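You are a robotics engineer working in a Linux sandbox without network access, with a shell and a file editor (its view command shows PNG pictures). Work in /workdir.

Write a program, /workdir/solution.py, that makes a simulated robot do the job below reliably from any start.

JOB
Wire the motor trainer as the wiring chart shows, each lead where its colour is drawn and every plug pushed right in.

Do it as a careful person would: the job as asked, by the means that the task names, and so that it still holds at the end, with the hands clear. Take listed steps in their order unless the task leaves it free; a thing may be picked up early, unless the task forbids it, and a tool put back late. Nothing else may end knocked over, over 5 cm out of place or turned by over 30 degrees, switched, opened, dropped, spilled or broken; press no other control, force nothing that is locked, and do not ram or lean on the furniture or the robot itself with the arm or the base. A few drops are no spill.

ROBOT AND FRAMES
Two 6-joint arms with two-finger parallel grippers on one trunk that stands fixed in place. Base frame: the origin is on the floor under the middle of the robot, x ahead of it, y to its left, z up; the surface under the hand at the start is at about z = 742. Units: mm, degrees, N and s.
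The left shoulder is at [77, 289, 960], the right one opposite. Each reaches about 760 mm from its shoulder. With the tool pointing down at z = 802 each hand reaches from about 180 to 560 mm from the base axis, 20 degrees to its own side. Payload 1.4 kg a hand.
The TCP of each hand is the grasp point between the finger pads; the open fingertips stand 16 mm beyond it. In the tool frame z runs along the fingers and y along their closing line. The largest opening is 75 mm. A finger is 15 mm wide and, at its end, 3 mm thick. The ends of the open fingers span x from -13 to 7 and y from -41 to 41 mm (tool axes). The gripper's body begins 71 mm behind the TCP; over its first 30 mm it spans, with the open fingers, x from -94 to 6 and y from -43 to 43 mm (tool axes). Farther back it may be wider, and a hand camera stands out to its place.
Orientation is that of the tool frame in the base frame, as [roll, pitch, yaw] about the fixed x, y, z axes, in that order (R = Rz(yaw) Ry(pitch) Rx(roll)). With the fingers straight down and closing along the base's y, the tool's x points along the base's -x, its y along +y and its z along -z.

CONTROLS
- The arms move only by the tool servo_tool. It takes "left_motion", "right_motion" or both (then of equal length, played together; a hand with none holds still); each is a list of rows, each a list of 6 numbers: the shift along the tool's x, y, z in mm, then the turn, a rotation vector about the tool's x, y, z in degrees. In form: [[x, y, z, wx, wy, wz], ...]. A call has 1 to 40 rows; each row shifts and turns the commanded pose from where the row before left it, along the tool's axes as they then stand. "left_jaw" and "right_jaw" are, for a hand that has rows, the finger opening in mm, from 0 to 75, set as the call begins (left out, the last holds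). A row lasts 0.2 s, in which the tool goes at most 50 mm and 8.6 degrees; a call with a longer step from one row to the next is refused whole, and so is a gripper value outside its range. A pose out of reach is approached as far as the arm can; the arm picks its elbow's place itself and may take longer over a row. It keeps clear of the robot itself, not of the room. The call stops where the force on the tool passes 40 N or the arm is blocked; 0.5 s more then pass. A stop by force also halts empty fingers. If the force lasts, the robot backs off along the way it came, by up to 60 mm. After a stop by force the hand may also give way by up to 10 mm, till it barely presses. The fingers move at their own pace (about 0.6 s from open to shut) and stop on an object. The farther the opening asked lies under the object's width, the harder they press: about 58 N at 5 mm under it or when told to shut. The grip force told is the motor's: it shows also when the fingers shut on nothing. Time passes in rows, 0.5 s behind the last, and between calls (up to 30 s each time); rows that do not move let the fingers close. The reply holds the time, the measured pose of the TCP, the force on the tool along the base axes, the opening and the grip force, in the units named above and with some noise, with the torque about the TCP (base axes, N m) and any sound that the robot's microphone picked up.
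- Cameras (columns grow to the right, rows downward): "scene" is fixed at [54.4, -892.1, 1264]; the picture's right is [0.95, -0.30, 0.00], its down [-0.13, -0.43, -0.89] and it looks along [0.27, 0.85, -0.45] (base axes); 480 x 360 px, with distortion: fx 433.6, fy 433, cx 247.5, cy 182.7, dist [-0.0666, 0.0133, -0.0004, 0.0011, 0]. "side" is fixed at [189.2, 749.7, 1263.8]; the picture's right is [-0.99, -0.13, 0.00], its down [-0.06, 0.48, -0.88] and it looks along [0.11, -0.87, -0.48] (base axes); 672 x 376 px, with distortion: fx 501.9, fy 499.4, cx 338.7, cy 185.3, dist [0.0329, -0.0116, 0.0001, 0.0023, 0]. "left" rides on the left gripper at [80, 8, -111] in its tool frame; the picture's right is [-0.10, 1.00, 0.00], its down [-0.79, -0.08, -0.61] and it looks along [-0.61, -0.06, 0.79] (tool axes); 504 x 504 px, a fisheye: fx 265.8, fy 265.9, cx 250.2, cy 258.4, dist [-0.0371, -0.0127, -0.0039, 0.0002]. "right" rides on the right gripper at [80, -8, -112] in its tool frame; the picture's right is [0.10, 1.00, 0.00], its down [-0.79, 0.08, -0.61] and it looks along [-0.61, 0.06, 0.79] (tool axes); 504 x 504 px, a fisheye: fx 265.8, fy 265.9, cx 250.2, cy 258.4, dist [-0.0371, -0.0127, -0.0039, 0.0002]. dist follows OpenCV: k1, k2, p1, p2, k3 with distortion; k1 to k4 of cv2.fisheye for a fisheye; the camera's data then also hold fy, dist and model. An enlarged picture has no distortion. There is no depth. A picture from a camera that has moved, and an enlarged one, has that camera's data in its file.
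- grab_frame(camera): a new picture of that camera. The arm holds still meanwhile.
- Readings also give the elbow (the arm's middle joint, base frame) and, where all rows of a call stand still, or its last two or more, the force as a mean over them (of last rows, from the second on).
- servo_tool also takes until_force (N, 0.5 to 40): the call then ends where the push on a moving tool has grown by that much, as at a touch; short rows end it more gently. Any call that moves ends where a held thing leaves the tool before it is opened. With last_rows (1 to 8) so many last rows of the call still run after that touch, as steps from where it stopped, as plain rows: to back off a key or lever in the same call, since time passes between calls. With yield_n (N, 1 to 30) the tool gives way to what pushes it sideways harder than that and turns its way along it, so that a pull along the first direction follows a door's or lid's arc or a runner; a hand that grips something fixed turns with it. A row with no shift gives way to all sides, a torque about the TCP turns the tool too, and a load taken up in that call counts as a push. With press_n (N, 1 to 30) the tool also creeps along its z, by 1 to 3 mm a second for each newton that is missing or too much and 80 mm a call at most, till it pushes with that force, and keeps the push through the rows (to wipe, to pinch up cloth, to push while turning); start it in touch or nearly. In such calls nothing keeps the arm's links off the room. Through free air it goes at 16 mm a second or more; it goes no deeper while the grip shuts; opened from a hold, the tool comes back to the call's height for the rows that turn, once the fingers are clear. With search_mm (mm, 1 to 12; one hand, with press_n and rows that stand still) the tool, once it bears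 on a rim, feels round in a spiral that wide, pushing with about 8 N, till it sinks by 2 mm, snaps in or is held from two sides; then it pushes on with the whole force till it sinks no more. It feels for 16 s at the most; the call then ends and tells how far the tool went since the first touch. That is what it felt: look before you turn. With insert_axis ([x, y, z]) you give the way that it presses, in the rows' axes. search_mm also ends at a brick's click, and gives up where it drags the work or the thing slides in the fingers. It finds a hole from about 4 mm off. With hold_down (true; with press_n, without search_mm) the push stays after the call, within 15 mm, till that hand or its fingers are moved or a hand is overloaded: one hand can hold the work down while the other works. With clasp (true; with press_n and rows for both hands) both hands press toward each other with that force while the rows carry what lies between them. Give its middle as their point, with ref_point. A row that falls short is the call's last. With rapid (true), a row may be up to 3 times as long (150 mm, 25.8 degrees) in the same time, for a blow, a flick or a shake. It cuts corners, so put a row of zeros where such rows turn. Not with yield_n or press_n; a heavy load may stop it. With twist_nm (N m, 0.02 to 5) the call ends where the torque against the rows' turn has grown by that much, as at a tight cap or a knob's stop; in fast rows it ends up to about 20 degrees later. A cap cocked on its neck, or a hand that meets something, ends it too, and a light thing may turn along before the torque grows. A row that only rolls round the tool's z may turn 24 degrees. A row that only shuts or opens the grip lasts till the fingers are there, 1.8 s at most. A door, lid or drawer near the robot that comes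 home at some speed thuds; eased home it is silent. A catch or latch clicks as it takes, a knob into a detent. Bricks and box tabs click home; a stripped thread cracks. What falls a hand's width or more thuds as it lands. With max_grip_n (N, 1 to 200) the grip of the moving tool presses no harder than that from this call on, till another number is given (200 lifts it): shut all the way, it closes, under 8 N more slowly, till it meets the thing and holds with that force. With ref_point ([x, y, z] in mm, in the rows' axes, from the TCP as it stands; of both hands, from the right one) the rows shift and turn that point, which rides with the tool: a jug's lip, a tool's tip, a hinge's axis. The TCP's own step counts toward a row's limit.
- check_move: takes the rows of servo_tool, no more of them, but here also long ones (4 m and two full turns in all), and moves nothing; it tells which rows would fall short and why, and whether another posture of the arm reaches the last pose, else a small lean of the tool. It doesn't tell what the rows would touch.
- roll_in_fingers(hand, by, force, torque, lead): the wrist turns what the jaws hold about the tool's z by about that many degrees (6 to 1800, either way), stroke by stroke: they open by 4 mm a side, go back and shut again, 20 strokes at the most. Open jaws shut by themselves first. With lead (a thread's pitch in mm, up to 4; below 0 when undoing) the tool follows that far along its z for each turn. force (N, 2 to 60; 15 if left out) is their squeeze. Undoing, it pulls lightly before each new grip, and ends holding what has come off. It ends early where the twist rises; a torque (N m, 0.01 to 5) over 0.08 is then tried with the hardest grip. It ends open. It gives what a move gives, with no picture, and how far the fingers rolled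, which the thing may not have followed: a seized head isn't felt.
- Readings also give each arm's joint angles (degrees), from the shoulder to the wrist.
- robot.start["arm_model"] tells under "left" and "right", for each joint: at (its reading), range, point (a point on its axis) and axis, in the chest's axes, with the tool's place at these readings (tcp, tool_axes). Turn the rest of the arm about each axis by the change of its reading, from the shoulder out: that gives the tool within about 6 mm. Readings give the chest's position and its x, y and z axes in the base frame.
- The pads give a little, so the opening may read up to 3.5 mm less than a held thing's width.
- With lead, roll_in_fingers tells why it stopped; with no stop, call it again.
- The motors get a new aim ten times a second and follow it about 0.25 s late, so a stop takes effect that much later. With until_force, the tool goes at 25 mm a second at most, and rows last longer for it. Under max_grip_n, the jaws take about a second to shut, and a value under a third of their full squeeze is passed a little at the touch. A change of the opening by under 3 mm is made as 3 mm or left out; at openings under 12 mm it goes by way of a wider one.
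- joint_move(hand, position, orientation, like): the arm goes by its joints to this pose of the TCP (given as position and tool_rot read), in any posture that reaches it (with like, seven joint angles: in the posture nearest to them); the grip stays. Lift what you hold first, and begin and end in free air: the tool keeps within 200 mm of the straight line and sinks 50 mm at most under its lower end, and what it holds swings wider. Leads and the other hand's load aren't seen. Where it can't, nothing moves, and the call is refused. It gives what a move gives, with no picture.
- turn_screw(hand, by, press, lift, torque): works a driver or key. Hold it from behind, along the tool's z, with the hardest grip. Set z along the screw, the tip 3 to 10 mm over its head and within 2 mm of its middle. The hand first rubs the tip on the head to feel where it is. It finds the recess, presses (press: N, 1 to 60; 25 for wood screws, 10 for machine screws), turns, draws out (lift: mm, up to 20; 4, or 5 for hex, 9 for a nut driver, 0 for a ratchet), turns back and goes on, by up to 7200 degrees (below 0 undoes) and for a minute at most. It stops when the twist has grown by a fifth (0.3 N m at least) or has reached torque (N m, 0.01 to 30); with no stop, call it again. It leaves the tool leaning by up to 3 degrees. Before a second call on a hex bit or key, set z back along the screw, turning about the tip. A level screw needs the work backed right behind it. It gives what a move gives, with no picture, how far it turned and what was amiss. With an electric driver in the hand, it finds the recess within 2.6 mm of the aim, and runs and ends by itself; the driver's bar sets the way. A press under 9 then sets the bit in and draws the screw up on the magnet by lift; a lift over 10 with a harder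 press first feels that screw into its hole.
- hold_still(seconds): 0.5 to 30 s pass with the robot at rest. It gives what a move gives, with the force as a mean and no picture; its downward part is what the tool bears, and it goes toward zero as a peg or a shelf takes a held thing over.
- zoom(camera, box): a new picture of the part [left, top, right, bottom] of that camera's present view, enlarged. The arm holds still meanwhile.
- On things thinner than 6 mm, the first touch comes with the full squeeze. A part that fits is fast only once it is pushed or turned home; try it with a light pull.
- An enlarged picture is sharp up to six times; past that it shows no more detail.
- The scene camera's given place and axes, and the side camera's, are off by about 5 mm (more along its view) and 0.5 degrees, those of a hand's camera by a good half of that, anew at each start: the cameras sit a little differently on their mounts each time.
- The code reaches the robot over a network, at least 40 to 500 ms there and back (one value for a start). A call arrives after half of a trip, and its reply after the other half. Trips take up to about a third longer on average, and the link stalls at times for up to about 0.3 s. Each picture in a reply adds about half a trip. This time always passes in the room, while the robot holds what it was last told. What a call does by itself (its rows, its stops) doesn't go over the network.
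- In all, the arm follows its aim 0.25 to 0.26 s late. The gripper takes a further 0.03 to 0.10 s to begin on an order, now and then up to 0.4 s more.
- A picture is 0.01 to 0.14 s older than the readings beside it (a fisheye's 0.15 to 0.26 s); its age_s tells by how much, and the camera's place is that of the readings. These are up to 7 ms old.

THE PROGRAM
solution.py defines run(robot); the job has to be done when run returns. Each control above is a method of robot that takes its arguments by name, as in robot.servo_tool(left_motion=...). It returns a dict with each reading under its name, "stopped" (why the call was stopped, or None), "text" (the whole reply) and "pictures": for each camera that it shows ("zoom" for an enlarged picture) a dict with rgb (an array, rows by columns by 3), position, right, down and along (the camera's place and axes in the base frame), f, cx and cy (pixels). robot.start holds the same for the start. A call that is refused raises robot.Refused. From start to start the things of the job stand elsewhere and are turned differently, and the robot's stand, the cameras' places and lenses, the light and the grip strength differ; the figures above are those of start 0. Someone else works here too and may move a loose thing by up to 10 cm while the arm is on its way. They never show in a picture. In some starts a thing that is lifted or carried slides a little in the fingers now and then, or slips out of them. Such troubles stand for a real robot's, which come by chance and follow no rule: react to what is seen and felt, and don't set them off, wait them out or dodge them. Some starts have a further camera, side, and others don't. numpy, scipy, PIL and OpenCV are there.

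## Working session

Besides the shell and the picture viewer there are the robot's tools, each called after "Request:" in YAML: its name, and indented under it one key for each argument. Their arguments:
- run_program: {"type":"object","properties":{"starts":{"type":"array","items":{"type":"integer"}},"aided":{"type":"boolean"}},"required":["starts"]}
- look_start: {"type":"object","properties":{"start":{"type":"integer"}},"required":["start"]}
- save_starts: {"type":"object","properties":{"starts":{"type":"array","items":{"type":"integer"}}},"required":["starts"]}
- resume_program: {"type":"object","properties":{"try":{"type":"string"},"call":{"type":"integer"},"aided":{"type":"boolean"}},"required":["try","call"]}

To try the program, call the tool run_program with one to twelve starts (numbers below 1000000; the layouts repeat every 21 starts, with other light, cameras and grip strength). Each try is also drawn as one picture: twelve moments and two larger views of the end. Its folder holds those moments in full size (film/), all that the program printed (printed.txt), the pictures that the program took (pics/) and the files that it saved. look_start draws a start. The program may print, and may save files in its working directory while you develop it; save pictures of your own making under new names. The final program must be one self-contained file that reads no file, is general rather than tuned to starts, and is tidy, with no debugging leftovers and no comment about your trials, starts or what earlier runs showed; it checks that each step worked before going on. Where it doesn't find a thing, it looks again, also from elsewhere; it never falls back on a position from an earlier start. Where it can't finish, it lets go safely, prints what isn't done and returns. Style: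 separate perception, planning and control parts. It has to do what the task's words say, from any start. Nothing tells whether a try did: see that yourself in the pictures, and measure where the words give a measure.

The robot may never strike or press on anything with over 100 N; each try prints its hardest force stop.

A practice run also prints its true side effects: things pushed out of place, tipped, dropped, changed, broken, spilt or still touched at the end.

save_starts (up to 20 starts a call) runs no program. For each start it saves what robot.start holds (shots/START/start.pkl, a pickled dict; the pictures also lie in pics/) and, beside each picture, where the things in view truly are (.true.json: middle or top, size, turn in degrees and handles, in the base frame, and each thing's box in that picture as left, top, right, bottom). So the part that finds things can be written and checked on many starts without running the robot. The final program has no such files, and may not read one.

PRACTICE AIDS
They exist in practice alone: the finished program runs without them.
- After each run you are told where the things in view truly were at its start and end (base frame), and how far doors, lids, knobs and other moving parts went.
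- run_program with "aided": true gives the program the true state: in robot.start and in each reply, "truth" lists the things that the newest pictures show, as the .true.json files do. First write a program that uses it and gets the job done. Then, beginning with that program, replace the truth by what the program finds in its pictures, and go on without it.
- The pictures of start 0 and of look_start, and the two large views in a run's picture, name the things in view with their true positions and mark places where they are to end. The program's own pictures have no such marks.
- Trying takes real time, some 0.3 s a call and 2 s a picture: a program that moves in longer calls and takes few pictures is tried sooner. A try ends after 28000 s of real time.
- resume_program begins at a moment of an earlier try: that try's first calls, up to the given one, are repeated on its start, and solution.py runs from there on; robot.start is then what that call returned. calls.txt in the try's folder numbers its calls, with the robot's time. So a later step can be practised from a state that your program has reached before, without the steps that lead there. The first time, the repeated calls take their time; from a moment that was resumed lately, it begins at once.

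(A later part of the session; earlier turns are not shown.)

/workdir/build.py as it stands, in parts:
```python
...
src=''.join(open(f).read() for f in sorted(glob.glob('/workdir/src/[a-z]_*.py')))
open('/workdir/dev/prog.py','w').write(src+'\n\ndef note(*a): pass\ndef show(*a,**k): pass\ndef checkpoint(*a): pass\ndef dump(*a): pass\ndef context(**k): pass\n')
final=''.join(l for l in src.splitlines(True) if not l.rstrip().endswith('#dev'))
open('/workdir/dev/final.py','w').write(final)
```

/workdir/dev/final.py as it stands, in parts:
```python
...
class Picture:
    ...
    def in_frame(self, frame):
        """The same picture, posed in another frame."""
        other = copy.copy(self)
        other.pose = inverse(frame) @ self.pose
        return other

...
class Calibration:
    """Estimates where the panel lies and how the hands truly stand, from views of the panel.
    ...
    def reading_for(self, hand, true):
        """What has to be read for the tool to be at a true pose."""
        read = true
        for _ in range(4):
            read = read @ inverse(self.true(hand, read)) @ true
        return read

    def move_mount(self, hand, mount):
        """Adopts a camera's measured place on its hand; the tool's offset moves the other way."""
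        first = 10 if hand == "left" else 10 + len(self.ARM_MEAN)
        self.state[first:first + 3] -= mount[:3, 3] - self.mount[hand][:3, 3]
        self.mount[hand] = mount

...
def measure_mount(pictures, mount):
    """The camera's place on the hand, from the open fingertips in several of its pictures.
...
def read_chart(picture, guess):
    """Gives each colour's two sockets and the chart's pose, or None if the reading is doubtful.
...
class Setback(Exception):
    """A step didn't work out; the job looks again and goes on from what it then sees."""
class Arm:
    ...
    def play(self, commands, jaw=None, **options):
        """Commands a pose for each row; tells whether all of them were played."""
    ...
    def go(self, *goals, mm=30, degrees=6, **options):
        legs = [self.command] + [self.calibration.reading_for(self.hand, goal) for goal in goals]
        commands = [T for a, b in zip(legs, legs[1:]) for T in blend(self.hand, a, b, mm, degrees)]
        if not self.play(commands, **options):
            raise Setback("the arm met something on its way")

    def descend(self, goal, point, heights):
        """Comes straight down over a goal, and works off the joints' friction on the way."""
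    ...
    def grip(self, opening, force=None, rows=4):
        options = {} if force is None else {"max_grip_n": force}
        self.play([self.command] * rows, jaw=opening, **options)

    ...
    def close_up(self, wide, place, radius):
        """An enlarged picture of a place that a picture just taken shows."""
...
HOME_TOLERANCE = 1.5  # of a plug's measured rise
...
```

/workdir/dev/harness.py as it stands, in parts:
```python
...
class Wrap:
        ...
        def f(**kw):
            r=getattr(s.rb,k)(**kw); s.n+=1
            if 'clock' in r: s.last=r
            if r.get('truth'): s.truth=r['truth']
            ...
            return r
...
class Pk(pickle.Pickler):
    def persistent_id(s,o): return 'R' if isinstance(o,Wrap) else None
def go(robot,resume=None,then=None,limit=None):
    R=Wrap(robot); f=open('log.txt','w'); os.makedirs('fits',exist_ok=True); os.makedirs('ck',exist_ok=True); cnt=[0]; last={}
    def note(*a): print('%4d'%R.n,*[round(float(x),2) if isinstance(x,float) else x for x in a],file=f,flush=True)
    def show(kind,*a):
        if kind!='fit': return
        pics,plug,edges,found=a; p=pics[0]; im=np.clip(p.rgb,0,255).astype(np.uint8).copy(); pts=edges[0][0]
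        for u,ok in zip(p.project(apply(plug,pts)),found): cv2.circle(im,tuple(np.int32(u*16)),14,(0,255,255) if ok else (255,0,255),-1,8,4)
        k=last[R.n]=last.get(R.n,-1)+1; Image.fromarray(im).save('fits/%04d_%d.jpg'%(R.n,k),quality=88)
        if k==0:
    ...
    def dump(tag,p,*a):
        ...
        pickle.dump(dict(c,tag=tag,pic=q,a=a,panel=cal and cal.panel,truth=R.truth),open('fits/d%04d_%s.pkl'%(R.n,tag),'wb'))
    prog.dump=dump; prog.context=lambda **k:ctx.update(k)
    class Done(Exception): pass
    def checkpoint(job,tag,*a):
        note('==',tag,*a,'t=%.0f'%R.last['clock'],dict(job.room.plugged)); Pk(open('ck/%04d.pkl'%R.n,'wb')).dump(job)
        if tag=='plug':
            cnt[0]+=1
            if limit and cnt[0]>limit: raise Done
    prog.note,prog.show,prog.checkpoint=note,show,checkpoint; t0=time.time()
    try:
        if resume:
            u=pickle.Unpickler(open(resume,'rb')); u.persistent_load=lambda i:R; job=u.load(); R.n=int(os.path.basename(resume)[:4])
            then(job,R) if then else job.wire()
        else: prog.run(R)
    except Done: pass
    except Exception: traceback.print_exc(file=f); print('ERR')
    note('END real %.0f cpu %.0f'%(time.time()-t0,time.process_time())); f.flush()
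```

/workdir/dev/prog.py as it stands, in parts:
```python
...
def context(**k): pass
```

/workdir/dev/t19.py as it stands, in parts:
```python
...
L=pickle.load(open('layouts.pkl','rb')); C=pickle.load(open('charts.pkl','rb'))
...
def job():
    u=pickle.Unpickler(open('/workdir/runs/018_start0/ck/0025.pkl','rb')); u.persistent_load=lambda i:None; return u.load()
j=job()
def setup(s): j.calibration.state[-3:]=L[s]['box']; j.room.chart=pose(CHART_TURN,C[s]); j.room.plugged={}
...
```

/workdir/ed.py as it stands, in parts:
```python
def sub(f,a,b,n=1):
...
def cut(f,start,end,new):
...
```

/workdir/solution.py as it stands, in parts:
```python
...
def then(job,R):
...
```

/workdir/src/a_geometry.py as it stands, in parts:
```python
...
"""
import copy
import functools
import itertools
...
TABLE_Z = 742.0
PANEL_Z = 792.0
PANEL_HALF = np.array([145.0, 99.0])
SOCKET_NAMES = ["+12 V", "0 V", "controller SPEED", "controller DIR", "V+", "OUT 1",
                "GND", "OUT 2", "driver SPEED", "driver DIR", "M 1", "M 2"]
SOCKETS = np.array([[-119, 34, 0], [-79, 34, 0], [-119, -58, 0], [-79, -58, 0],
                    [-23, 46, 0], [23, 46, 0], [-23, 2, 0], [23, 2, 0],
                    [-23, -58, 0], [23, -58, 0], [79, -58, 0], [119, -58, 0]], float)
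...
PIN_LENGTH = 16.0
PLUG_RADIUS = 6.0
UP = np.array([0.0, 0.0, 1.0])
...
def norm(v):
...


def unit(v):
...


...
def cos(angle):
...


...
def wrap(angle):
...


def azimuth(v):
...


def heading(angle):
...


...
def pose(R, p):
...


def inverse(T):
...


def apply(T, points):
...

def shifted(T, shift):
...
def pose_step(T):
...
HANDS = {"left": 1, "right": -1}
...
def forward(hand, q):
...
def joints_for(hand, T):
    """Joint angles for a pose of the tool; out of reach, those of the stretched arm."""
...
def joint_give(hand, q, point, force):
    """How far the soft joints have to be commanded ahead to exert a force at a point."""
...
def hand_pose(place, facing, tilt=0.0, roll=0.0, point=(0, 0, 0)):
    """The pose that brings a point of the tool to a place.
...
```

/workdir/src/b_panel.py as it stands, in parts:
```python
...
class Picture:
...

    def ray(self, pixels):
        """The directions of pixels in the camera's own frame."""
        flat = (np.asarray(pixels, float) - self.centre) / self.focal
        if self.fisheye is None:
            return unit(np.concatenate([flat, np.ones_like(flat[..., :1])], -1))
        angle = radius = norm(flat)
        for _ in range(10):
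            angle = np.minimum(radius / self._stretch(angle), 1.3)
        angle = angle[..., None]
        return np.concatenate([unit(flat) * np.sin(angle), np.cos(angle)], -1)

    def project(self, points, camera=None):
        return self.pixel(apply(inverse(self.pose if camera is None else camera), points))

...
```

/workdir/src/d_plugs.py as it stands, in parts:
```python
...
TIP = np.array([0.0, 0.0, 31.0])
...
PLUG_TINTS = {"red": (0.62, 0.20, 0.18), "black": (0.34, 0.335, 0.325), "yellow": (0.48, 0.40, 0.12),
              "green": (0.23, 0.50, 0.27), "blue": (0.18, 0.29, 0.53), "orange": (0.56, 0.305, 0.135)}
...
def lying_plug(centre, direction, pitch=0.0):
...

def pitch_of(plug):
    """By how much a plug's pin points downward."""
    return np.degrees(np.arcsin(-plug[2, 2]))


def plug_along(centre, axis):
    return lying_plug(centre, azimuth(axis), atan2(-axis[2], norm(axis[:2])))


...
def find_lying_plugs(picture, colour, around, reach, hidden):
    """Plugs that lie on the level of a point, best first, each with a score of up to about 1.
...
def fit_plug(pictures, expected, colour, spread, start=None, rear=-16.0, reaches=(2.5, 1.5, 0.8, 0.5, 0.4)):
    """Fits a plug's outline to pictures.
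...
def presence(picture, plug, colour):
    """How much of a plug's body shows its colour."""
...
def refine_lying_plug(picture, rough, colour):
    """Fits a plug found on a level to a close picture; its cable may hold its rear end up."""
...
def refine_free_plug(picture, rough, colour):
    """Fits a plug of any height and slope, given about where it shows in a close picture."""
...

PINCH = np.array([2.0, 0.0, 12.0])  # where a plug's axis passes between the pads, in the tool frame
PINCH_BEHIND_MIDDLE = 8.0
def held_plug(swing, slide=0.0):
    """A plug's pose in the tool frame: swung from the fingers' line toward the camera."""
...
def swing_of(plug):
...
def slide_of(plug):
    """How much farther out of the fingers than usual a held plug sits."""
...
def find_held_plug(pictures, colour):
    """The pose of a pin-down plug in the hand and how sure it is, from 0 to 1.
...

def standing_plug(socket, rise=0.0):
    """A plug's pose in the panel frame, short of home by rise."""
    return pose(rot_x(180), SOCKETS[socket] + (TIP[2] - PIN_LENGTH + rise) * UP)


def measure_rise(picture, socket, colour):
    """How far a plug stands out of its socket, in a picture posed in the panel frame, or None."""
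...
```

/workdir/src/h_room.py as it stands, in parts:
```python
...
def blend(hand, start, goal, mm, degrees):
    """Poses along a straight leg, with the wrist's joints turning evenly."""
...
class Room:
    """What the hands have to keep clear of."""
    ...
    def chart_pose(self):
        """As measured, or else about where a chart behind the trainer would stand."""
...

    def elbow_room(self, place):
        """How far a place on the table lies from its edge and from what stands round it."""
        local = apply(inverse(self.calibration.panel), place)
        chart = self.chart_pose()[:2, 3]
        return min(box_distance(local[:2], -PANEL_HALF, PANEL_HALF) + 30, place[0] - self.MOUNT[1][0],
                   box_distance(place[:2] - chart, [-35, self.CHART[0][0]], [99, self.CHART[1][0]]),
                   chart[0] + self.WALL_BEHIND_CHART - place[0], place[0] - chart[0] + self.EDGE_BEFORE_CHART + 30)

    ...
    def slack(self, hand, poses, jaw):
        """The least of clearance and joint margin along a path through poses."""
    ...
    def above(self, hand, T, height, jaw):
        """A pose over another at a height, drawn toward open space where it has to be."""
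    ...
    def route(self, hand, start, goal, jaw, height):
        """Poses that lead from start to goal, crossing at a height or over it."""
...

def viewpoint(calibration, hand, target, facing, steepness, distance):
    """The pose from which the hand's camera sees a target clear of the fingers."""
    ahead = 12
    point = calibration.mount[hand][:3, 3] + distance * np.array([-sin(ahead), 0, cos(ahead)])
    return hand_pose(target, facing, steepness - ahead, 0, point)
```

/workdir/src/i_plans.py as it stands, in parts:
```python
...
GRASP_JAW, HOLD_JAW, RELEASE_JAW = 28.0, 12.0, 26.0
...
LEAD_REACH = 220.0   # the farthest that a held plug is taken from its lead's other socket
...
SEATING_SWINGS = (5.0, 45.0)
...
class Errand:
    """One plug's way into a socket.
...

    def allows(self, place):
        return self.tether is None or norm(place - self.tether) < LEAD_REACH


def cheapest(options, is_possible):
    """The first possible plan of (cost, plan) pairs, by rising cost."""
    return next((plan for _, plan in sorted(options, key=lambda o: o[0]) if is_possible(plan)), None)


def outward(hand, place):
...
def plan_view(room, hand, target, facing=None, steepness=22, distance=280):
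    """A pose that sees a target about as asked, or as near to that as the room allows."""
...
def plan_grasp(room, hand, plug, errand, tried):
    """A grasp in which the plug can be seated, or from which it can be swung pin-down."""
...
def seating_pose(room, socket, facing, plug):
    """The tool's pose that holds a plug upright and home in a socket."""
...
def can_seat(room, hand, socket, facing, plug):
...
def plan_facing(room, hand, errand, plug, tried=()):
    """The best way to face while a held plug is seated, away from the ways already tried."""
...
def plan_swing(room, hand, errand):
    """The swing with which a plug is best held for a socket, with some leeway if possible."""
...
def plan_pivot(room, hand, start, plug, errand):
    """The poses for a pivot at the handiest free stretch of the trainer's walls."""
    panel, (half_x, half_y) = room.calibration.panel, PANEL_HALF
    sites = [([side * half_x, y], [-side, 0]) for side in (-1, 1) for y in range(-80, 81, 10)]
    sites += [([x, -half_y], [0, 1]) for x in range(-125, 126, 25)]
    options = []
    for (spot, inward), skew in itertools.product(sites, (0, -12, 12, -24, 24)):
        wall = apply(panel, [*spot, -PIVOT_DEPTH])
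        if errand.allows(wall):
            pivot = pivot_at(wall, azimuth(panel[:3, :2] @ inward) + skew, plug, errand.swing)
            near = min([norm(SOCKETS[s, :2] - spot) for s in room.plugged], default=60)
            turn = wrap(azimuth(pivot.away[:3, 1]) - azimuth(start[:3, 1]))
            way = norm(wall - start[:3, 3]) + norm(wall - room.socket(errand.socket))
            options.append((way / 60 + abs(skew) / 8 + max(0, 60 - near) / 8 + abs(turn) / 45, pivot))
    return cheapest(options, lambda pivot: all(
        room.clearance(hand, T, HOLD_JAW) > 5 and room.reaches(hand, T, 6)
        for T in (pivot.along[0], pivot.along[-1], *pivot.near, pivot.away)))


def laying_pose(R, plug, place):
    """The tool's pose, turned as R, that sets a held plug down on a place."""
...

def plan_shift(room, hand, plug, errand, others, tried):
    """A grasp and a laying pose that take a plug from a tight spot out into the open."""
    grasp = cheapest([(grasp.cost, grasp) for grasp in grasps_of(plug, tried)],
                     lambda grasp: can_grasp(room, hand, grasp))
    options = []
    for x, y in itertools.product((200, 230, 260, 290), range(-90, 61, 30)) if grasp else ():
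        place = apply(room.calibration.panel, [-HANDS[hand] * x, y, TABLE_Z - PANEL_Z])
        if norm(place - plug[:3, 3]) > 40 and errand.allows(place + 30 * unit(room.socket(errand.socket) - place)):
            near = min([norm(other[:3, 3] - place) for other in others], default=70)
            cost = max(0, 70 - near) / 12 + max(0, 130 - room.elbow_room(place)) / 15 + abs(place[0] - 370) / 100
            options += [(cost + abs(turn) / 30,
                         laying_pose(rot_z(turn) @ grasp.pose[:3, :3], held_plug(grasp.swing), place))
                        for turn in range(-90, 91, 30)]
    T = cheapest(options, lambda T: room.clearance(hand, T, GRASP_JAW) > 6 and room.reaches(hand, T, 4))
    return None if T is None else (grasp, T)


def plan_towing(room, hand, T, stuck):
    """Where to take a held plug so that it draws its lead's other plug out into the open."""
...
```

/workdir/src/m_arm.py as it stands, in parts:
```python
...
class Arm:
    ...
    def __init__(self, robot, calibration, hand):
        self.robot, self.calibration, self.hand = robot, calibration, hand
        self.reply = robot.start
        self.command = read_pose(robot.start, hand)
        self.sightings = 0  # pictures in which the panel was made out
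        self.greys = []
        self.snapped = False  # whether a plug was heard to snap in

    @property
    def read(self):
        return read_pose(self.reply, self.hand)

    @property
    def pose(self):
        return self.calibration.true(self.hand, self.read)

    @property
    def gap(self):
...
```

```bash
cd /workdir; cat > src/n_skills.py <<'EOF'


# ---------------------------------------------------------------------------------------------
# Control: what a hand does with a plug
# ---------------------------------------------------------------------------------------------

FIRM_GRIP, LOOSE_GRIP = 200, 4
TAUT_LEAD = 10.0  # the pull at which a carrying move ends
CROSSING_HEIGHT = PANEL_Z + 150
CARRYING_HEIGHT = PANEL_Z + 100


class Hand(Arm):
    """An arm that travels round things, and picks, pivots and seats plugs."""

    def __init__(self, robot, room, hand):
        super().__init__(robot, room.calibration, hand)
        self.room = room
        self.plug = None    # the held plug's pose in the tool frame
        self.origin = None  # the pose in which it was picked up, until it is in a socket

    def travel(self, goal, height=CROSSING_HEIGHT, **options):
        way = self.room.route(self.hand, self.pose, goal, max(self.gap, options.get("jaw", 0)), height)
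        if way is None:
            raise Setback("there is no free way")
        self.go(*way, **options)

    def carry(self, goal, height, tether):
        """Travels with a plug; away from its lead's seated end, only as long as the lead is slack."""
        away = tether is not None and norm(goal[:3, 3] - tether) > max(150, norm(self.pose[:3, 3] - tether) + 20)
        self.travel(goal, height, mm=20, **({"until_force": TAUT_LEAD} if away else {}))

    def park(self):
        if norm(self.pose[:3, 3] - parking_pose(self.hand)[:3, 3]) > 40:
            self.travel(parking_pose(self.hand))

    def look(self, target, **view):
        """A picture of a target, or None if there is no way to get one."""
        T = plan_view(self.room, self.hand, target, **view)
        way = T is not None and self.room.route(self.hand, self.pose, T, 75, min(CROSSING_HEIGHT, T[2, 3] + 30))
        if not way:
            return None
        self.go(*way, jaw=75)
        return self.picture()

    def sighted_pose(self):
        """The tool's true pose as a new picture shows it, and that picture."""
        wide = self.picture()
        return wide.pose @ inverse(self.calibration.mount[self.hand]), wide

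    def check_hold(self):
        if not 8.5 < self.gap < 15:
            raise Setback("the plug isn't between the fingers")

    def pick(self, grasp, plug, colour):
        """Takes a loose plug, after a last look that it is still there."""
        self.travel(grasp.hover, jaw=grasp.jaw)
        close = self.close_up(self.picture(), plug[:3, 3], 35)
        fit = fit_plug([close], plug, colour, [2, 3, 1.5, 5, 4], reaches=(4, 2.5, 1.5, 0.8, 0.5))
        note("  hover", pose_step(inverse(plug) @ fit.plug), fit.body, presence(close, plug, colour))  #dev
        if fit.body < 0.55 and presence(close, plug, colour) < 0.2:
            raise Setback("the plug isn't where it was seen")
        T = shifted(grasp.pose, (fit.plug[:3, 3] - plug[:3, 3]) * (fit.body >= 0.55))
        self.go(shifted(T, 14 * UP), mm=10)
        self.descend(T, PINCH, (8, 3, -2))
        note("  down", apply(self.pose, PINCH) - apply(T, PINCH), self.force)  #dev
        self.grip(0, LOOSE_GRIP, rows=10)
        if self.gap > 13.3:
            note("  reshut", self.gap)  #dev
            self.play([shifted(self.command, 3 * UP)] * 4, jaw=min(self.gap + 7, 75))
        self.grip(0, FIRM_GRIP, rows=3)
        note("  shut", apply(self.pose, PINCH) - apply(T, PINCH), self.gap, self.squeeze)  #dev
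        self.plug = held_plug(grasp.swing)
        self.check_hold()
        self.origin = T
        self.go(shifted(T, 45 * UP), mm=12)
        self.check_hold()

    def lay_down(self, T, tether):
        self.carry(shifted(T, 25 * UP), CARRYING_HEIGHT - 20, tether)
        self.go(T, mm=6)
        self.let_go()

    def let_go(self):
        self.grip(max(RELEASE_JAW, min(self.gap + 10, 75)), rows=3)
        self.plug = self.origin = None
        self.go(self.room.above(self.hand, self.pose, self.pose[2, 3] + 45, RELEASE_JAW), mm=12)

    def empty(self, tether):
        """Puts a held plug back where it was picked up; one that is in a socket stays there."""
        with contextlib.suppress(Setback):
            if self.origin is not None:
                self.grip(0, FIRM_GRIP, rows=2)
                self.check_hold()
                place = apply(self.origin, PINCH) - PLUG_RADIUS * UP
                self.lay_down(laying_pose(self.origin[:3, :3], self.plug, place), tether)
        with contextlib.suppress(Setback):
            if self.plug is not None:
                self.let_go()

    def tow(self, stuck):
        """Draws the other plug of the held lead away from a place."""
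        T = plan_towing(self.room, self.hand, self.pose, stuck)
        note("TOW", stuck, None if T is None else T[:3, 3])  #dev
        if T is not None:
            self.travel(T, T[2, 3], mm=15)

    def press(self, goal, force):
        """Commands the joints so far past a goal that the plug's tip pushes with a force."""
        read = self.calibration.reading_for(self.hand, goal)
        q = joints_for(self.hand, read)
        q = q + joint_give(self.hand, q, apply(self.plug, TIP), read[:3, :3] @ goal[:3, :3].T @ force)
        commands = blend(self.hand, self.command, forward(self.hand, q), 4, 3)
        return self.play(commands + commands[-1:])

    def pivot(self, errand):
        """Swings the held plug pin-down against a wall of the trainer, in a loose grip."""
        plan = plan_pivot(self.room, self.hand, self.pose, self.plug, errand)
        if plan is None:
            raise Setback("no wall is in reach")
        note("PIVOT", swing_of(self.plug), "to", errand.swing, apply(inverse(self.calibration.panel), plan.away[:3, 3]))  #dev
        crosses = self.room.distance(np.linspace(self.pose[:3, 3], plan.near[0][:3, 3], 12)).min() < 25
        self.carry(plan.near[0], CARRYING_HEIGHT if crosses else plan.near[0][2, 3], errand.tether)
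        self.go(plan.near[1], mm=10)
        self.grip(0, LOOSE_GRIP, rows=2)
        note("  loose", self.gap, self.squeeze)  #dev
        push = 1.5
        for stage in plan.along:
            for _ in range(3):
                self.check_hold()
                self.press(stage, push * plan.inward)
                lag = (apply(stage, PINCH) - apply(self.pose, PINCH)) @ plan.inward
                note("    push", push, "lag", lag, pose_step(inverse(stage) @ self.pose), self.force)  #dev
                push = np.clip(push + 0.18 * lag, 0, 4.5 if lag < 6 else 7)
                if lag < 3:
                    break
        self.grip(0, FIRM_GRIP, rows=3)
        self.go(plan.away, mm=8)
        self.check_hold()
        short = np.sign(errand.swing - swing_of(self.plug)) * np.clip(1.6 * lag, -5, 50)
        self.plug = held_plug(errand.swing - short, slide_of(self.plug))

    def present(self, errand, tried):
        """Brings the held plug over its socket and measures how it sits.

        Gives the way to face, or None if the plug has to be swung again. Where a picture leaves a
        doubt, another is taken against another background.
        """
        context(socket=errand.socket, colour=errand.colour, hand=self.hand, calibration=self.calibration)  #dev
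        pictures, tried = [], list(tried)
        for enough in (0.8, 0.7, 0.55):
            facing = plan_facing(self.room, self.hand, errand, self.plug, tried)
            if facing is None:
                return None
            T = shifted(seating_pose(self.room, errand.socket, facing, self.plug), (PIN_LENGTH + 18) * UP)
            self.carry(T, T[2, 3] if pictures else CARRYING_HEIGHT, errand.tether)
            self.check_hold()
            tool, wide = self.sighted_pose()
            pictures.append(self.close_up(wide, apply(tool @ self.plug, [0, 0, 12]), 30).in_frame(tool))
            dump("held", pictures[-1], tool, self.plug)  #dev
            plug, sure = find_held_plug(pictures, errand.colour)
            note("  holds", swing_of(plug), "for", swing_of(self.plug), "facing", facing, apply(inverse(plug), PINCH), "sure", sure)  #dev
            if sure >= enough:
                self.plug = plug
                if swing_of(plug) > SEATING_SWINGS[0] and can_seat(self.room, self.hand, errand.socket, facing, plug):
                    return facing
            elif swing_of(plug) < 0 and len(pictures) > 1:
                self.plug = held_plug(-45, slide_of(self.plug))
                return None
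            else:
                tried.append(facing)
        raise Setback("the plug can't be made out in the fingers")

    def find_socket(self, socket, facing):
        """Feels for the socket with the pin; gives the pose that has the tip at its mouth, or None."""
        self.snapped = False
        for ahead in (0, 0, 1.2, -1.2, 2.4, -2.4):
            self.check_hold()
            aim = ahead * heading(facing) + PIN_LENGTH * UP
            self.go(shifted(seating_pose(self.room, socket, facing, self.plug), aim + 13 * UP), mm=8, degrees=3)
            tool, _ = self.sighted_pose()
            note("  line", ahead, pose_step(inverse(self.pose) @ tool))  #dev
            mouth = shifted(seating_pose(self.room, socket, facing, self.plug), aim) @ inverse(tool) @ self.pose
            self.descend(mouth, apply(self.plug, TIP), (8, 5, 2.5, 0, -3.5))
            self.press(shifted(mouth, -7 * UP), -4 * UP)
            if self.depth(mouth) > 2.5:
                self.press(shifted(mouth, -14 * UP), -10 * UP)
                if self.depth(mouth) > 6.5 or self.snapped:
                    self.origin = None
                    return mouth
            tool, wide = self.sighted_pose()  #dev
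            note("  MISSED", apply(inverse(self.calibration.panel) @ tool @ self.plug, TIP) - SOCKETS[socket])  #dev
            dump("miss", self.close_up(wide, apply(tool @ self.plug, [0, 0, 14]), 28).in_frame(tool), tool, self.plug)  #dev
            self.go(shifted(mouth, 8 * UP), mm=6)
        return None

    def depth(self, mouth):
        """How far the plug's tip is under the panel."""
        tip = apply(self.plug, TIP)
        note("    tip", apply(self.pose, tip) - apply(mouth, tip), self.force, self.reply.get("heard"))  #dev
        return (apply(mouth, tip) - apply(self.pose, tip))[2]

    def push_home(self, mouth):
        """Pushes harder and harder till the plug is heard to snap in, then lets go of it."""
        home = shifted(mouth, -PIN_LENGTH * UP)
        for force in (16, 21, 25, 28, 31, 34):
            played = self.press(home, -force * UP)
            self.depth(mouth)  #dev
            if played and self.snapped:
                self.press(home, -(force + 2) * UP)
            if self.snapped or not played:
                break
        self.press(self.pose, 0 * UP)
        self.let_go()

    def take_standing(self, errand, rise):
        """Grips a plug that stands in a socket; gives the pose that has its tip at the mouth."""
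        plug = held_plug(errand.swing)
        facing = plan_facing(self.room, self.hand, errand, plug)
        if facing is None:
            raise Setback("the socket is out of reach")
        self.travel(shifted(seating_pose(self.room, errand.socket, facing, plug), (rise + 32) * UP), jaw=RELEASE_JAW)
        tool, _ = self.sighted_pose()
        home = seating_pose(self.room, errand.socket, facing, plug) @ inverse(tool) @ self.pose
        self.descend(home, PINCH, rise + np.array([22, 12, 5, 0]))
        self.grip(0, FIRM_GRIP, rows=5)
        self.plug, self.snapped = plug, False
        self.check_hold()
        return shifted(home, PIN_LENGTH * UP)

    def inspect(self, wide, socket, colour):
        """From a picture just taken: how far a plug stands out, or None, and whether it shows at all."""
        close = self.close_up(wide, self.room.socket(socket) + 17 * UP, 30).in_frame(self.calibration.panel)
        dump("rise", close, socket, colour)  #dev
        return measure_rise(close, socket, colour), presence(close, standing_plug(socket, 3), colour) > 0.4
EOF
cat > src/y_search.py <<'EOF'


# ---------------------------------------------------------------------------------------------
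# Control: looking round
# ---------------------------------------------------------------------------------------------

class Bench:
    """The two hands, and what they have found out about the things before them."""

    def __init__(self, robot):
        self.calibration = Calibration(robot.start)
        self.room = Room(self.calibration)
        self.hands = {name: Hand(robot, self.room, name) for name in HANDS}
        self.wiring = {}
        self.last_seen = {colour: [] for colour in PLUG_TINTS}

    def use(self, name):
        """A hand to work with, the other one being out of the way."""
        for other in self.hands.values():
            if other.hand != name:
                other.park()
        return self.hands[name]

    def hands_for(self, place):
        """The hands' names, the one on that side of the trainer first."""
        return sorted(HANDS, key=lambda name: -HANDS[name] * (place[1] - self.calibration.panel[1, 3]))

    def open_sockets(self, colour):
        return [socket for socket in self.wiring[colour] if socket not in self.room.plugged]

    def survey(self):
        for hand in self.hands.values():
            hand.go(parking_pose(hand.hand), jaw=75)
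        for name in HANDS:
            self.calibrate(self.use(name))
            if not self.wiring:
                self.study_chart(self.hands[name])
        if not self.wiring:
            raise Setback("the chart can't be read")

    def calibrate(self, hand):
        """Finds the panel, and views it from several sides to learn how the hand truly stands."""
        side = HANDS[hand.hand]
        for x, y in ((430, 30), (380, 60), (480, 0), (400, -30), (350, 90), (500, 90)):
            if not hand.sightings:
                hand.go(viewpoint(self.calibration, hand.hand, np.array([x, y * side, PANEL_Z]), -25 * side, 42, 340))
                hand.picture()
        if not hand.sightings:
            raise Setback("the trainer isn't in view")
        pictures = []
        for turn, steepness, x in ((0, 30, 30), (-55, 22, 70), (-50, 50, 40), (45, 35, 30)):
            target = apply(self.calibration.panel, [-x * side, -20, 0])
            pictures.append(hand.look(target, facing=outward(hand.hand, target) + turn * side,
                                      steepness=steepness, distance=240))
        pictures = [picture for picture in pictures if picture is not None]
        if pictures:
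            self.calibration.move_mount(hand.hand, measure_mount(pictures, self.calibration.mount[hand.hand]))

    def study_chart(self, hand):
        for facing, distance in ((-15, 330), (10, 380), (-30, 360)):
            picture = hand.look(self.room.chart_pose()[:3, 3], facing=facing * HANDS[hand.hand],
                                steepness=68, distance=distance)
            reading = picture and read_chart(picture, self.room.chart_pose())
            if reading:
                self.wiring, self.room.chart = reading
                return

    def scan(self, picture, colour, around, level=TABLE_Z + PLUG_RADIUS):
        """What looks like loose plugs of a colour, if they lie on a level."""
        panel, on_table = self.calibration.panel, level < PANEL_Z
        corners = np.array(list(itertools.product((-1, 1), (-1, 1), (0, 1))))
        hidden = [np.array(list(itertools.product(*np.transpose(Room.MOUNT))))]
        hidden += [apply(panel, corners * [*(PANEL_HALF + 2), -50])] * on_table
        hidden += [apply(panel, SOCKETS[socket] + corners * [6, 6, 34])
                   for socket, seated in self.room.plugged.items() if seated == colour]
        found = find_lying_plugs(picture, colour, np.r_[around[:2], level], 220, hidden)
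        note("  scan", colour, level, [(round(score, 2), plug[:2, 3].round(), round(azimuth(plug[:3, 2]))) for score, plug in found[:4]])  #dev
        return [plug for score, plug in found if score > 0.6][:3]

    def places_to_search(self, colour):
        side = -1 if SOCKETS[self.wiring[colour], 0].mean() < -30 else 1
        spots = [(sign * x, y) for sign in (side, -side)
                 for x, y in ((260, -20), (70, -40), (260, 130), (260, -130), (90, 150), (90, -150), (400, 0))]
        return ([plug[:3, 3] for plug in self.last_seen[colour][:1]]
                + [apply(self.calibration.panel, [x, y, TABLE_Z - PANEL_Z]) for x, y in spots])

    def find_plugs(self, colour, turn):
        """Looks round for the loose plugs of a colour; turn varies the side from which it looks."""
        for place in self.places_to_search(colour):
            hand = self.use(self.hands_for(place)[0])
            wide = hand.look(place, facing=outward(hand.hand, place) + turn)
            if wide is None:
                continue
            for other in self.wiring:
                if other != colour and self.open_sockets(other):
                    self.last_seen[other] = self.scan(wide, other, place)[:2] or self.last_seen[other]
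            plugs = self.identify(hand, wide, colour, place)
            note("  plugs", colour, [(plug[:3, 3].round(), round(azimuth(plug[:3, 2])), round(pitch_of(plug))) for plug in plugs])  #dev
            if plugs:
                self.last_seen[colour] = plugs
                return plugs
        raise Setback(f"no loose {colour} plug is in sight")

    def identify(self, hand, wide, colour, around):
        """The loose plugs in a picture just taken: those on the table, or else one that is off it."""
        plugs, doubtful, eye = [], [], wide.pose[:3, 3]
        for rough in self.scan(wide, colour, around):
            if len(plugs) < len(self.open_sockets(colour)):
                close = hand.close_up(wide, rough[:3, 3], 40)
                fit = refine_lying_plug(close, rough, colour)
                plugs.append(fit.plug) if fit.body > 0.8 else doubtful.append((close, rough))
        if plugs:
            return plugs
        for level in (PANEL_Z + 8, PANEL_Z + 55):
            for rough in self.scan(wide, colour, around, level):
                if all(unit(rough[:3, 3] - eye) @ unit(other[:3, 3] - eye) < cos(4) for _, other in doubtful):
                    doubtful.append((hand.close_up(wide, rough[:3, 3], 40), rough))
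        fits = [(refine_free_plug(close, rough, colour), close) for close, rough in doubtful]
        fits = [(fit, close) for fit, close in fits if fit.body > 0.45 and self.room.is_free(fit.plug[:3, 3])]
        for fit, close in sorted(fits, key=lambda pair: -pair[0].body)[:2]:
            fit = self.look_again(hand, fit, close, colour)
            if fit.body > 0.5 and self.room.is_free(fit.plug[:3, 3]):
                return [fit.plug]
        return []

    def look_again(self, hand, fit, close, colour):
        """Views a doubtful plug from another side, and fits it to both pictures."""
        place = fit.plug[:3, 3]
        facing = min(azimuth(place - close.pose[:3, 3]) + np.array([-70, 70]),
                     key=lambda facing: abs(wrap(facing - outward(hand.hand, place))))
        wide = hand.look(place, facing=facing, steepness=40, distance=230)
        if wide is None:
            return fit
        second = hand.close_up(wide, place, 45)
        other = refine_free_plug(second, fit.plug, colour)
        joint = join_views([close, second], [fit, other], colour)
        note("FREE", colour, [(f.plug[:3, 3].round(), round(azimuth(f.plug[:3, 2])), round(pitch_of(f.plug)), round(f.body, 2)) for f in (fit, other, joint)])  #dev
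        return joint if other.body > 0.45 or fit.body < 0.75 else fit

    def review(self):
        """Looks at every seated plug again; gives the rise of those not home, or None for one that is gone."""
        views = {socket: [] for socket in self.room.plugged}
        for name, turn in (("right", 0), ("left", 0), ("left", -60), ("right", -60), ("right", 40), ("left", 40)):
            sockets = [socket for socket in views if SOCKETS[socket, 0] * HANDS[name] < 0]
            if not sockets:
                continue
            hand, target = self.use(name), apply(self.calibration.panel, SOCKETS[sockets].mean(0))
            wide = hand.look(target, facing=outward(name, target) + turn * HANDS[name], steepness=42, distance=260)
            for socket in sockets if wide and wide.fixed else []:
                rise, shows = hand.inspect(wide, socket, self.room.plugged[socket])
                views[socket].append((rise, shows))
                if rise is not None and rise < HOME_TOLERANCE:
                    del views[socket]
        note("REVIEW", views)  #dev
        faults = {}
        for socket, seen in views.items():
            rises = [rise for rise, _ in seen if rise is not None]
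            if rises or (len(seen) > 1 and not any(shows for _, shows in seen)):
                faults[socket] = min(rises, default=None)
        return faults
EOF
cat > src/z_job.py <<'EOF'


# ---------------------------------------------------------------------------------------------
# The job
# ---------------------------------------------------------------------------------------------

class Job(Bench):
    """Wires lead after lead, then checks the whole panel and mends what is amiss."""

    def __init__(self, robot):
        super().__init__(robot)
        self.proud = {}   # the rise of the plugs that are in their sockets but not home
        self.grasps = []  # the poses in which the present plug was tried in vain
        self.setbacks = 0

    def tether(self, colour):
        seated = [socket for socket in self.wiring.get(colour, []) if socket in self.room.plugged]
        return self.room.socket(seated[0]) if seated else None

    def errand(self, name, colour, sockets, trail):
        """The errand for the socket that is nearest to a hand's side and in its reach, or None."""
        for socket in sorted(sockets, key=lambda socket: HANDS[name] * SOCKETS[socket, 0]):
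            errand = Errand(colour, socket, self.tether(colour), trail)
            errand.swing = plan_swing(self.room, name, errand)
            if errand.swing is not None:
                return errand
        return None

    def plug_in(self, colour):
        """Takes one loose plug of a colour to a socket, or first to where it can be handled."""
        plugs = self.find_plugs(colour, (0, 35, -35)[self.setbacks % 3])
        names = self.hands_for(plugs[0][:3, 3])
        errands = {name: [self.errand(name, colour, self.open_sockets(colour), apply(plug, [0, 0, -60]))
                          for plug in plugs] for name in names[:1]}
        for name in names:
            options, stuck = [], []
            for plug in plugs:
                errand = self.errand(name, colour, self.open_sockets(colour), apply(plug, [0, 0, -60]))
                grasp = errand and plan_grasp(self.room, name, plug, errand, self.grasps)
                if grasp:
                    options.append((grasp.cost + min(self.room.elbow_room(plug[:3, 3]), 110) / 6, grasp, plug, errand))
                else:
                    stuck.append(plug[:3, 3])
            if options:
                _, grasp, plug, errand = min(options, key=lambda option: option[0])
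                note("  grasp", name, plug[:3, 3], "jaw", grasp.jaw, "swing", grasp.swing, "cost", grasp.cost, "facing", azimuth(grasp.pose[:3, 1]) - 90)  #dev
                hand = self.use(name)
                self.grasps.append(grasp.pose)
                hand.pick(grasp, plug, colour)
                checkpoint(self, "picked", colour)  #dev
                if stuck and errand.tether is None:
                    hand.tow(stuck[0])
                self.seat(hand, errand)
                return
        self.shift(names, plugs, colour)

    def shift(self, names, plugs, colour):
        """Lays one of some awkwardly lying plugs down anew."""
        others = [plug for other in self.wiring if other != colour and self.open_sockets(other)
                  for plug in self.last_seen[other]]
        for name, plug in itertools.product(names, plugs):
            plan = plan_shift(self.room, name, plug, self.tether(colour), others, self.grasps)
            if plan:
                hand, (grasp, T) = self.use(name), plan
                note("TURN", name, grasp.swing, grasp.cost, "to", T[:3, 3])  #dev
                self.grasps.append(grasp.pose)
                hand.pick(grasp, plug, colour)
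                hand.lay_down(T, self.tether(colour))
                self.last_seen[colour] = [T @ held_plug(grasp.swing)]
                return
        raise Setback(f"the {colour} plug can't be reached")

    def seat(self, hand, errand):
        """Swings the held plug pin-down, finds its socket with it and pushes it in."""
        missed = []
        for _ in range(5):
            if plan_facing(self.room, hand.hand, errand, hand.plug) is None:
                hand.pivot(errand)
            facing = hand.present(errand, missed)
            if facing is None:
                continue
            checkpoint(self, "present", errand.colour, errand.socket)  #dev
            mouth = hand.find_socket(errand.socket, facing)
            if mouth is not None:
                self.drive_home(hand, mouth, errand)
                self.grasps.clear()
                return
            missed.append(facing)
            if len(missed) == 2:
                break
        raise Setback("the pin doesn't find its socket")

    def drive_home(self, hand, mouth, errand):
        """Pushes a plug in, and notes from the sound and a look whether it is home."""
        socket, colour = errand.socket, errand.colour
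        self.room.plugged[socket], self.proud[socket] = colour, 4.0
        hand.push_home(mouth)
        rise, shows = hand.inspect(hand.picture(), socket, colour)
        note("  SEATED", colour, socket, "snap", hand.snapped, "rise", rise, shows)  #dev
        if hand.snapped if rise is None else rise < HOME_TOLERANCE:
            del self.proud[socket]
        elif rise is not None:
            self.proud[socket] = rise
        elif not shows:
            del self.room.plugged[socket], self.proud[socket]
            raise Setback("the plug didn't stay in its socket")

    def push_again(self, socket):
        """Takes hold of a plug that stands out of its socket, and pushes it once more."""
        colour = self.room.plugged.pop(socket)
        try:
            for name in self.hands_for(self.room.socket(socket)):
                trail = apply(self.calibration.panel, [-300 * HANDS[name], 0, 0])
                errand = self.errand(name, colour, [socket], trail)
                if errand:
                    hand = self.use(name)
                    mouth = hand.take_standing(errand, self.proud[socket])
                    break
            else:
                raise Setback("the socket is out of reach")
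        finally:
            self.room.plugged[socket] = colour
        self.drive_home(hand, mouth, errand)

    def check_all(self):
        for socket, rise in self.review().items():
            self.proud[socket] = rise
            if rise is None:
                del self.room.plugged[socket], self.proud[socket]

    def attempt(self, step, *arguments, colour=None):
        """Runs a step; after a setback the hands are emptied."""
        try:
            step(*arguments)
        except (Setback, ValueError, cv2.error) as trouble:
            self.setbacks += 1
            setback(self, trouble)  #dev
            for hand in self.hands.values():
                hand.empty(self.tether(colour))

    def mend(self):
        for socket in list(self.proud) * 2:
            if socket in self.proud:
                self.attempt(self.push_again, socket)

    def wire(self):
        for _ in range(4):
            for colour in self.wiring:
                for _ in range(5):
                    if self.open_sockets(colour):
                        checkpoint(self, "plug", colour)  #dev
                        known = set(self.proud)
                        self.attempt(self.plug_in, colour, colour=colour)
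                        if set(self.proud) - known:
                            self.mend()
            checkpoint(self, "review")  #dev
            self.attempt(self.check_all)
            if not self.undone():
                return
            self.mend()

    def undone(self):
        if not self.wiring:
            return ["the chart wasn't read, and nothing is wired"]
        return [f"the {colour} plug is not {'right ' * (socket in self.proud)}in {SOCKET_NAMES[socket]}"
                for colour, sockets in self.wiring.items() for socket in sockets
                if socket in self.proud or socket not in self.room.plugged]


def run(robot):
    job = Job(robot)
    for _ in range(2):
        if not job.wiring or not all(hand.sightings for hand in job.hands.values()):
            job.attempt(job.survey)
    job.wire()
    for hand in job.hands.values():
        job.attempt(hand.park)
    note("GIVEUP", job.undone()) if job.undone() else note("DONE")  #dev
    for fault in job.undone():
        print("Not done:", fault)
EOF
cat > /tmp/e3.py <<'EOF'
import sys; sys.path.insert(0,'/workdir')
from ed import *
cut('z_job.py','        errands = {name: [','        for name in names:','')
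sub('a_geometry.py','import copy\n','import contextlib\nimport copy\n')
sub('d_plugs.py','''PINCH = np.array''','''def join_views(pictures, fits, colour):
    """One fit to pictures from different sides, from a fit to each of them."""
    centres = [fit.plug[:3, 3] for fit in fits]
    rays = [unit(centre - picture.pose[:3, 3]) for centre, picture in zip(centres, pictures)]
    across = [1.01 * np.eye(3) - np.outer(ray, ray) for ray in rays]
    centre = np.linalg.solve(sum(across), sum(a @ centre for a, centre in zip(across, centres)))
    return max((fit_plug(pictures, plug_along(centre, fit.plug[:3, 2]), colour, [3, 3, 3, 15, 15],
                         reaches=(3, 2, 1.2, 0.8, 0.5)) for fit in fits), key=lambda fit: fit.body)


PINCH = np.array''')
sub('d_plugs.py','''def standing_plug(''','''HOME_TOLERANCE = 1.8  # of a plug's measured rise


def standing_plug(''')
sub('h_room.py','''    def elbow_room(''','''    def is_free(self, place):
        """Whether a loose plug's middle can be at a place."""
        return self.distance(place[None])[0] > 1

    def elbow_room(''')
sub('h_room.py','''def viewpoint(''','''def parking_pose(hand):
    return hand_pose(np.array([270.0, 420.0 * HANDS[hand], 1000.0]), 0)


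def viewpoint(''')
sub('i_plans.py','def plan_shift(room, hand, plug, errand, others, tried):','def plan_shift(room, hand, plug, tether, others, tried):')
sub('i_plans.py','''errand.allows(place + 30 * unit(room.socket(errand.socket) - place)):''','''(tether is None or norm(place - tether) < LEAD_REACH + 30):''')
sub('i_plans.py','''        if errand.allows(wall):''','''        if errand.tether is None or norm(wall - errand.tether) < LEAD_REACH:''')
cut('i_plans.py','''
    def allows(self, place):''','''

def cheapest''','')
sub('/workdir/build.py',"def context(**k): pass\\n","def context(**k): pass\\ndef setback(*a): pass\\n")
sub('/workdir/dev/harness.py','def go(robot,resume=None,then=None,limit=None):','def go(robot,resume=None,then=None,limit=None,setbacks=7):')
sub('/workdir/dev/harness.py','''    prog.note,prog.show''','''    def setback(job,e):
        note('SETBACK',e)
        if not isinstance(e,Setback): traceback.print_exc(file=f)
        ctx['n']=ctx.get('n',0)+1
        if ctx['n']>setbacks: raise Done
    prog.setback=setback
    prog.note,prog.show''')
sub('/workdir/dev/harness.py',"then(job,R) if then else job.wire()","then(job,R) if then else (job.wire(),[job.attempt(h.park) for h in job.hands.values()],note('GIVEUP',job.undone()))")
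EOF
python3 /tmp/e3.py; python3 build.py; python3 dev/lint.py dev/final.py; cat dev/t19.py | head -30
```

```text
unused globals ['pitch_of']
unused members ['ray', 'squeeze']
unknown attrs {'x', 'fun', 'jac'}
long [1193, 1276, 1531, 1582, 1640, 1789] lines 1919
from u import *
import harness
L=pickle.load(open('layouts.pkl','rb')); C=pickle.load(open('charts.pkl','rb'))
L[16]['box']=[430,-30,0]; L[18]['box']=[514,10,0]
C.update({0:[548,-115,927],1:[498,-115,927],4:[595,-115,927],9:[700,-112,927],12:[498,-62,927],13:[595,-62,927],19:[498,-115,927],3:[598,-65,927],5:[701,-59,927]})
def job():
    u=pickle.Unpickler(open('/workdir/runs/018_start0/ck/0025.pkl','rb')); u.persistent_load=lambda i:None; return u.load()
j=job()
def setup(s): j.calibration.state[-3:]=L[s]['box']; j.room.chart=pose(CHART_TURN,C[s]); j.room.plugged={}
if __name__=='__main__':
  for s,d in L.items():
    setup(s); out=[]
    for n,c,a in d['plugs']:
        P=lying_plug(np.array(c)-4*heading(a),a); h='left' if c[1]>d['box'][1] else 'right'
        ways=sorted(itertools.product(range(-56,57,8),(42,36,30),range(-20,21,5)),key=lambda w:grasp_at(h,P,*w).cost); best=None
        for w in ways:
            g=grasp_at(h,P,*w)
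            if all(j.room.reaches(h,T) and j.room.clearance(h,T,g.jaw)>4 for T in (g.pose,g.hover)): best=w;break
        if best!=(0,42,0): out.append('%s%d:%s'%(n[:3],c[0],best))
    print(s,np.round(C[s][:2]),' '.join(out))
```

```bash
cd /workdir; cat > /tmp/e4.py <<'EOF'
import sys; sys.path.insert(0,'/workdir')
from ed import *
sub('z_job.py','''        self.room.plugged[socket], self.proud[socket] = colour, 4.0
        hand.push_home(mouth)
''','''        try:
            hand.push_home(mouth)
        finally:
            self.room.plugged[socket], self.proud[socket] = colour, 4.0
''')
sub('z_job.py','''                    mouth = hand.take_standing(errand, self.proud[socket])
                    break
            else:
                raise Setback("the socket is out of reach")
        finally:
            self.room.plugged[socket] = colour
        self.drive_home(hand, mouth, errand)
''','''                    self.drive_home(hand, hand.take_standing(errand, self.proud[socket]), errand)
                    return
            raise Setback("the socket is out of reach")
        finally:
            if socket in self.proud:
                self.room.plugged[socket] = colour
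''')
cut('d_plugs.py','def pitch_of(plug):','def plug_along','def pitch_of(plug): return np.degrees(np.arcsin(-plug[2, 2]))  #dev\n')
cut('m_arm.py','    @property\n    def squeeze','    force = ','    squeeze = property(lambda self: self.reply[self.hand + "_finger_force"])  #dev\n')
cut('b_panel.py' if 'def ray' in open('/workdir/src/b_panel.py').read() else 'a_geometry.py','    def ray(self','    def project(','')
EOF
python3 /tmp/e4.py; python3 build.py; cat > dev/t26.py <<'EOF'
from t19 import *
import time
s=int(sys.argv[1]); setup(s); rng=np.random.default_rng(s); room=j.room; res=[]; t0=time.process_time()
for k in range(int(sys.argv[2])):
    side=rng.choice([-1,1]); name='left' if side<0 else 'right'
    first,second=[(9,3),(10,5),(11,7)][rng.integers(3)] if side>0 else [(0,4),(1,6),(2,8)][rng.integers(3)]
    room.plugged={first:'x'}; teth=room.socket(first)
    while True:
        loc=np.array([side*rng.uniform(60,330),rng.uniform(-170,130),-44]); p=apply(j.calibration.panel,loc)
        if room.distance(p[None]+[0,0,20])[0]>18 and norm(p-teth)<270 and p[0]>room.chart[0,3]-340: break
    plug=lying_plug(p,rng.uniform(-180,180),rng.choice([0,10]))
    if room.distance(apply(plug,[TIP,-TIP])+[0,0,10]).min()<2: continue
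    got=None
    for nm in (name,'left' if name=='right' else 'right'):
        e=Errand('x',second,teth,apply(plug,[0,0,-60])); e.swing=plan_swing(room,nm,e)
        g=e.swing and plan_grasp(room,nm,plug,e,[])
        if g: got=('F' if g.swing<0 else 'B')+('' if nm==name else 'o'); cost=g.cost; break
    if not got:
        got='shift' if any(plan_shift(room,nm,plug,teth,[],[]) for nm in HANDS) else 'NONE'; cost=0
    res.append((got,cost,loc[:2].round().astype(int).tolist(),round(wrap(azimuth(plug[:3,2])))))
from collections import Counter
print(s,L[s]['box'],Counter(r[0] for r in res),'costly',sum(r[1]>10 for r in res),'cpu',round(time.process_time()-t0),[(r[0],r[2],r[3]) for r in res if r[0] in('shift','NONE')][:14])
EOF
cd dev; export OMP_NUM_THREADS=1 OPENBLAS_NUM_THREADS=1; python3 t26.py 0 70 & python3 t26.py 5 70; wait;  python3 t26.py 12 70 & python3 t26.py 3 70; wait
```

```text
5 [511.  -30.1   6.8] Counter({'F': 47, 'B': 12, 'shift': 4, 'NONE': 2}) costly 2 cpu 25 [('NONE', [-73, 130], 55), ('shift', [244, 66], 159), ('NONE', [-112, 127], 89), ('shift', [-168, 65], -175), ('shift', [-274, 119], 150), ('shift', [-238, 76], 166)]
0 [392.6 -82.6   7.8] Counter({'F': 45, 'B': 18, 'shift': 3, 'NONE': 1}) costly 9 cpu 27 [('shift', [310, 120], -175), ('shift', [94, -148], -155), ('NONE', [-163, -72], 178), ('shift', [196, 56], 149)]
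3 [397.4 -38.   -2.5] Counter({'F': 47, 'B': 15, 'shift': 2}) costly 7 cpu 20 [('shift', [190, -67], -86), ('shift', [205, 111], -135)]
12 [321.1 -33.9  -8.6] Counter({'F': 35, 'B': 21, 'NONE': 9, 'shift': 4}) costly 10 cpu 38 [('shift', [-241, 114], 152), ('NONE', [111, -147], 67), ('NONE', [-93, -137], 71), ('NONE', [-139, -125], -112), ('shift', [-263, 101], -159), ('NONE', [-112, -159], 156), ('NONE', [-113, -153], -176), ('NONE', [-170, 96], -67), ('NONE', [72, -140], -95), ('shift', [247, -104], -74), ('shift', [-291, 99], -172), ('NONE', [-88, -154], -131), ('NONE', [111, -134], -3)]
```

```bash
cd /workdir; cat > solution.py <<'EOF'
import sys; sys.path.insert(0,'/workdir/dev')
import harness
def run(robot): harness.go(robot)
EOF
```

```text
(no output)
```

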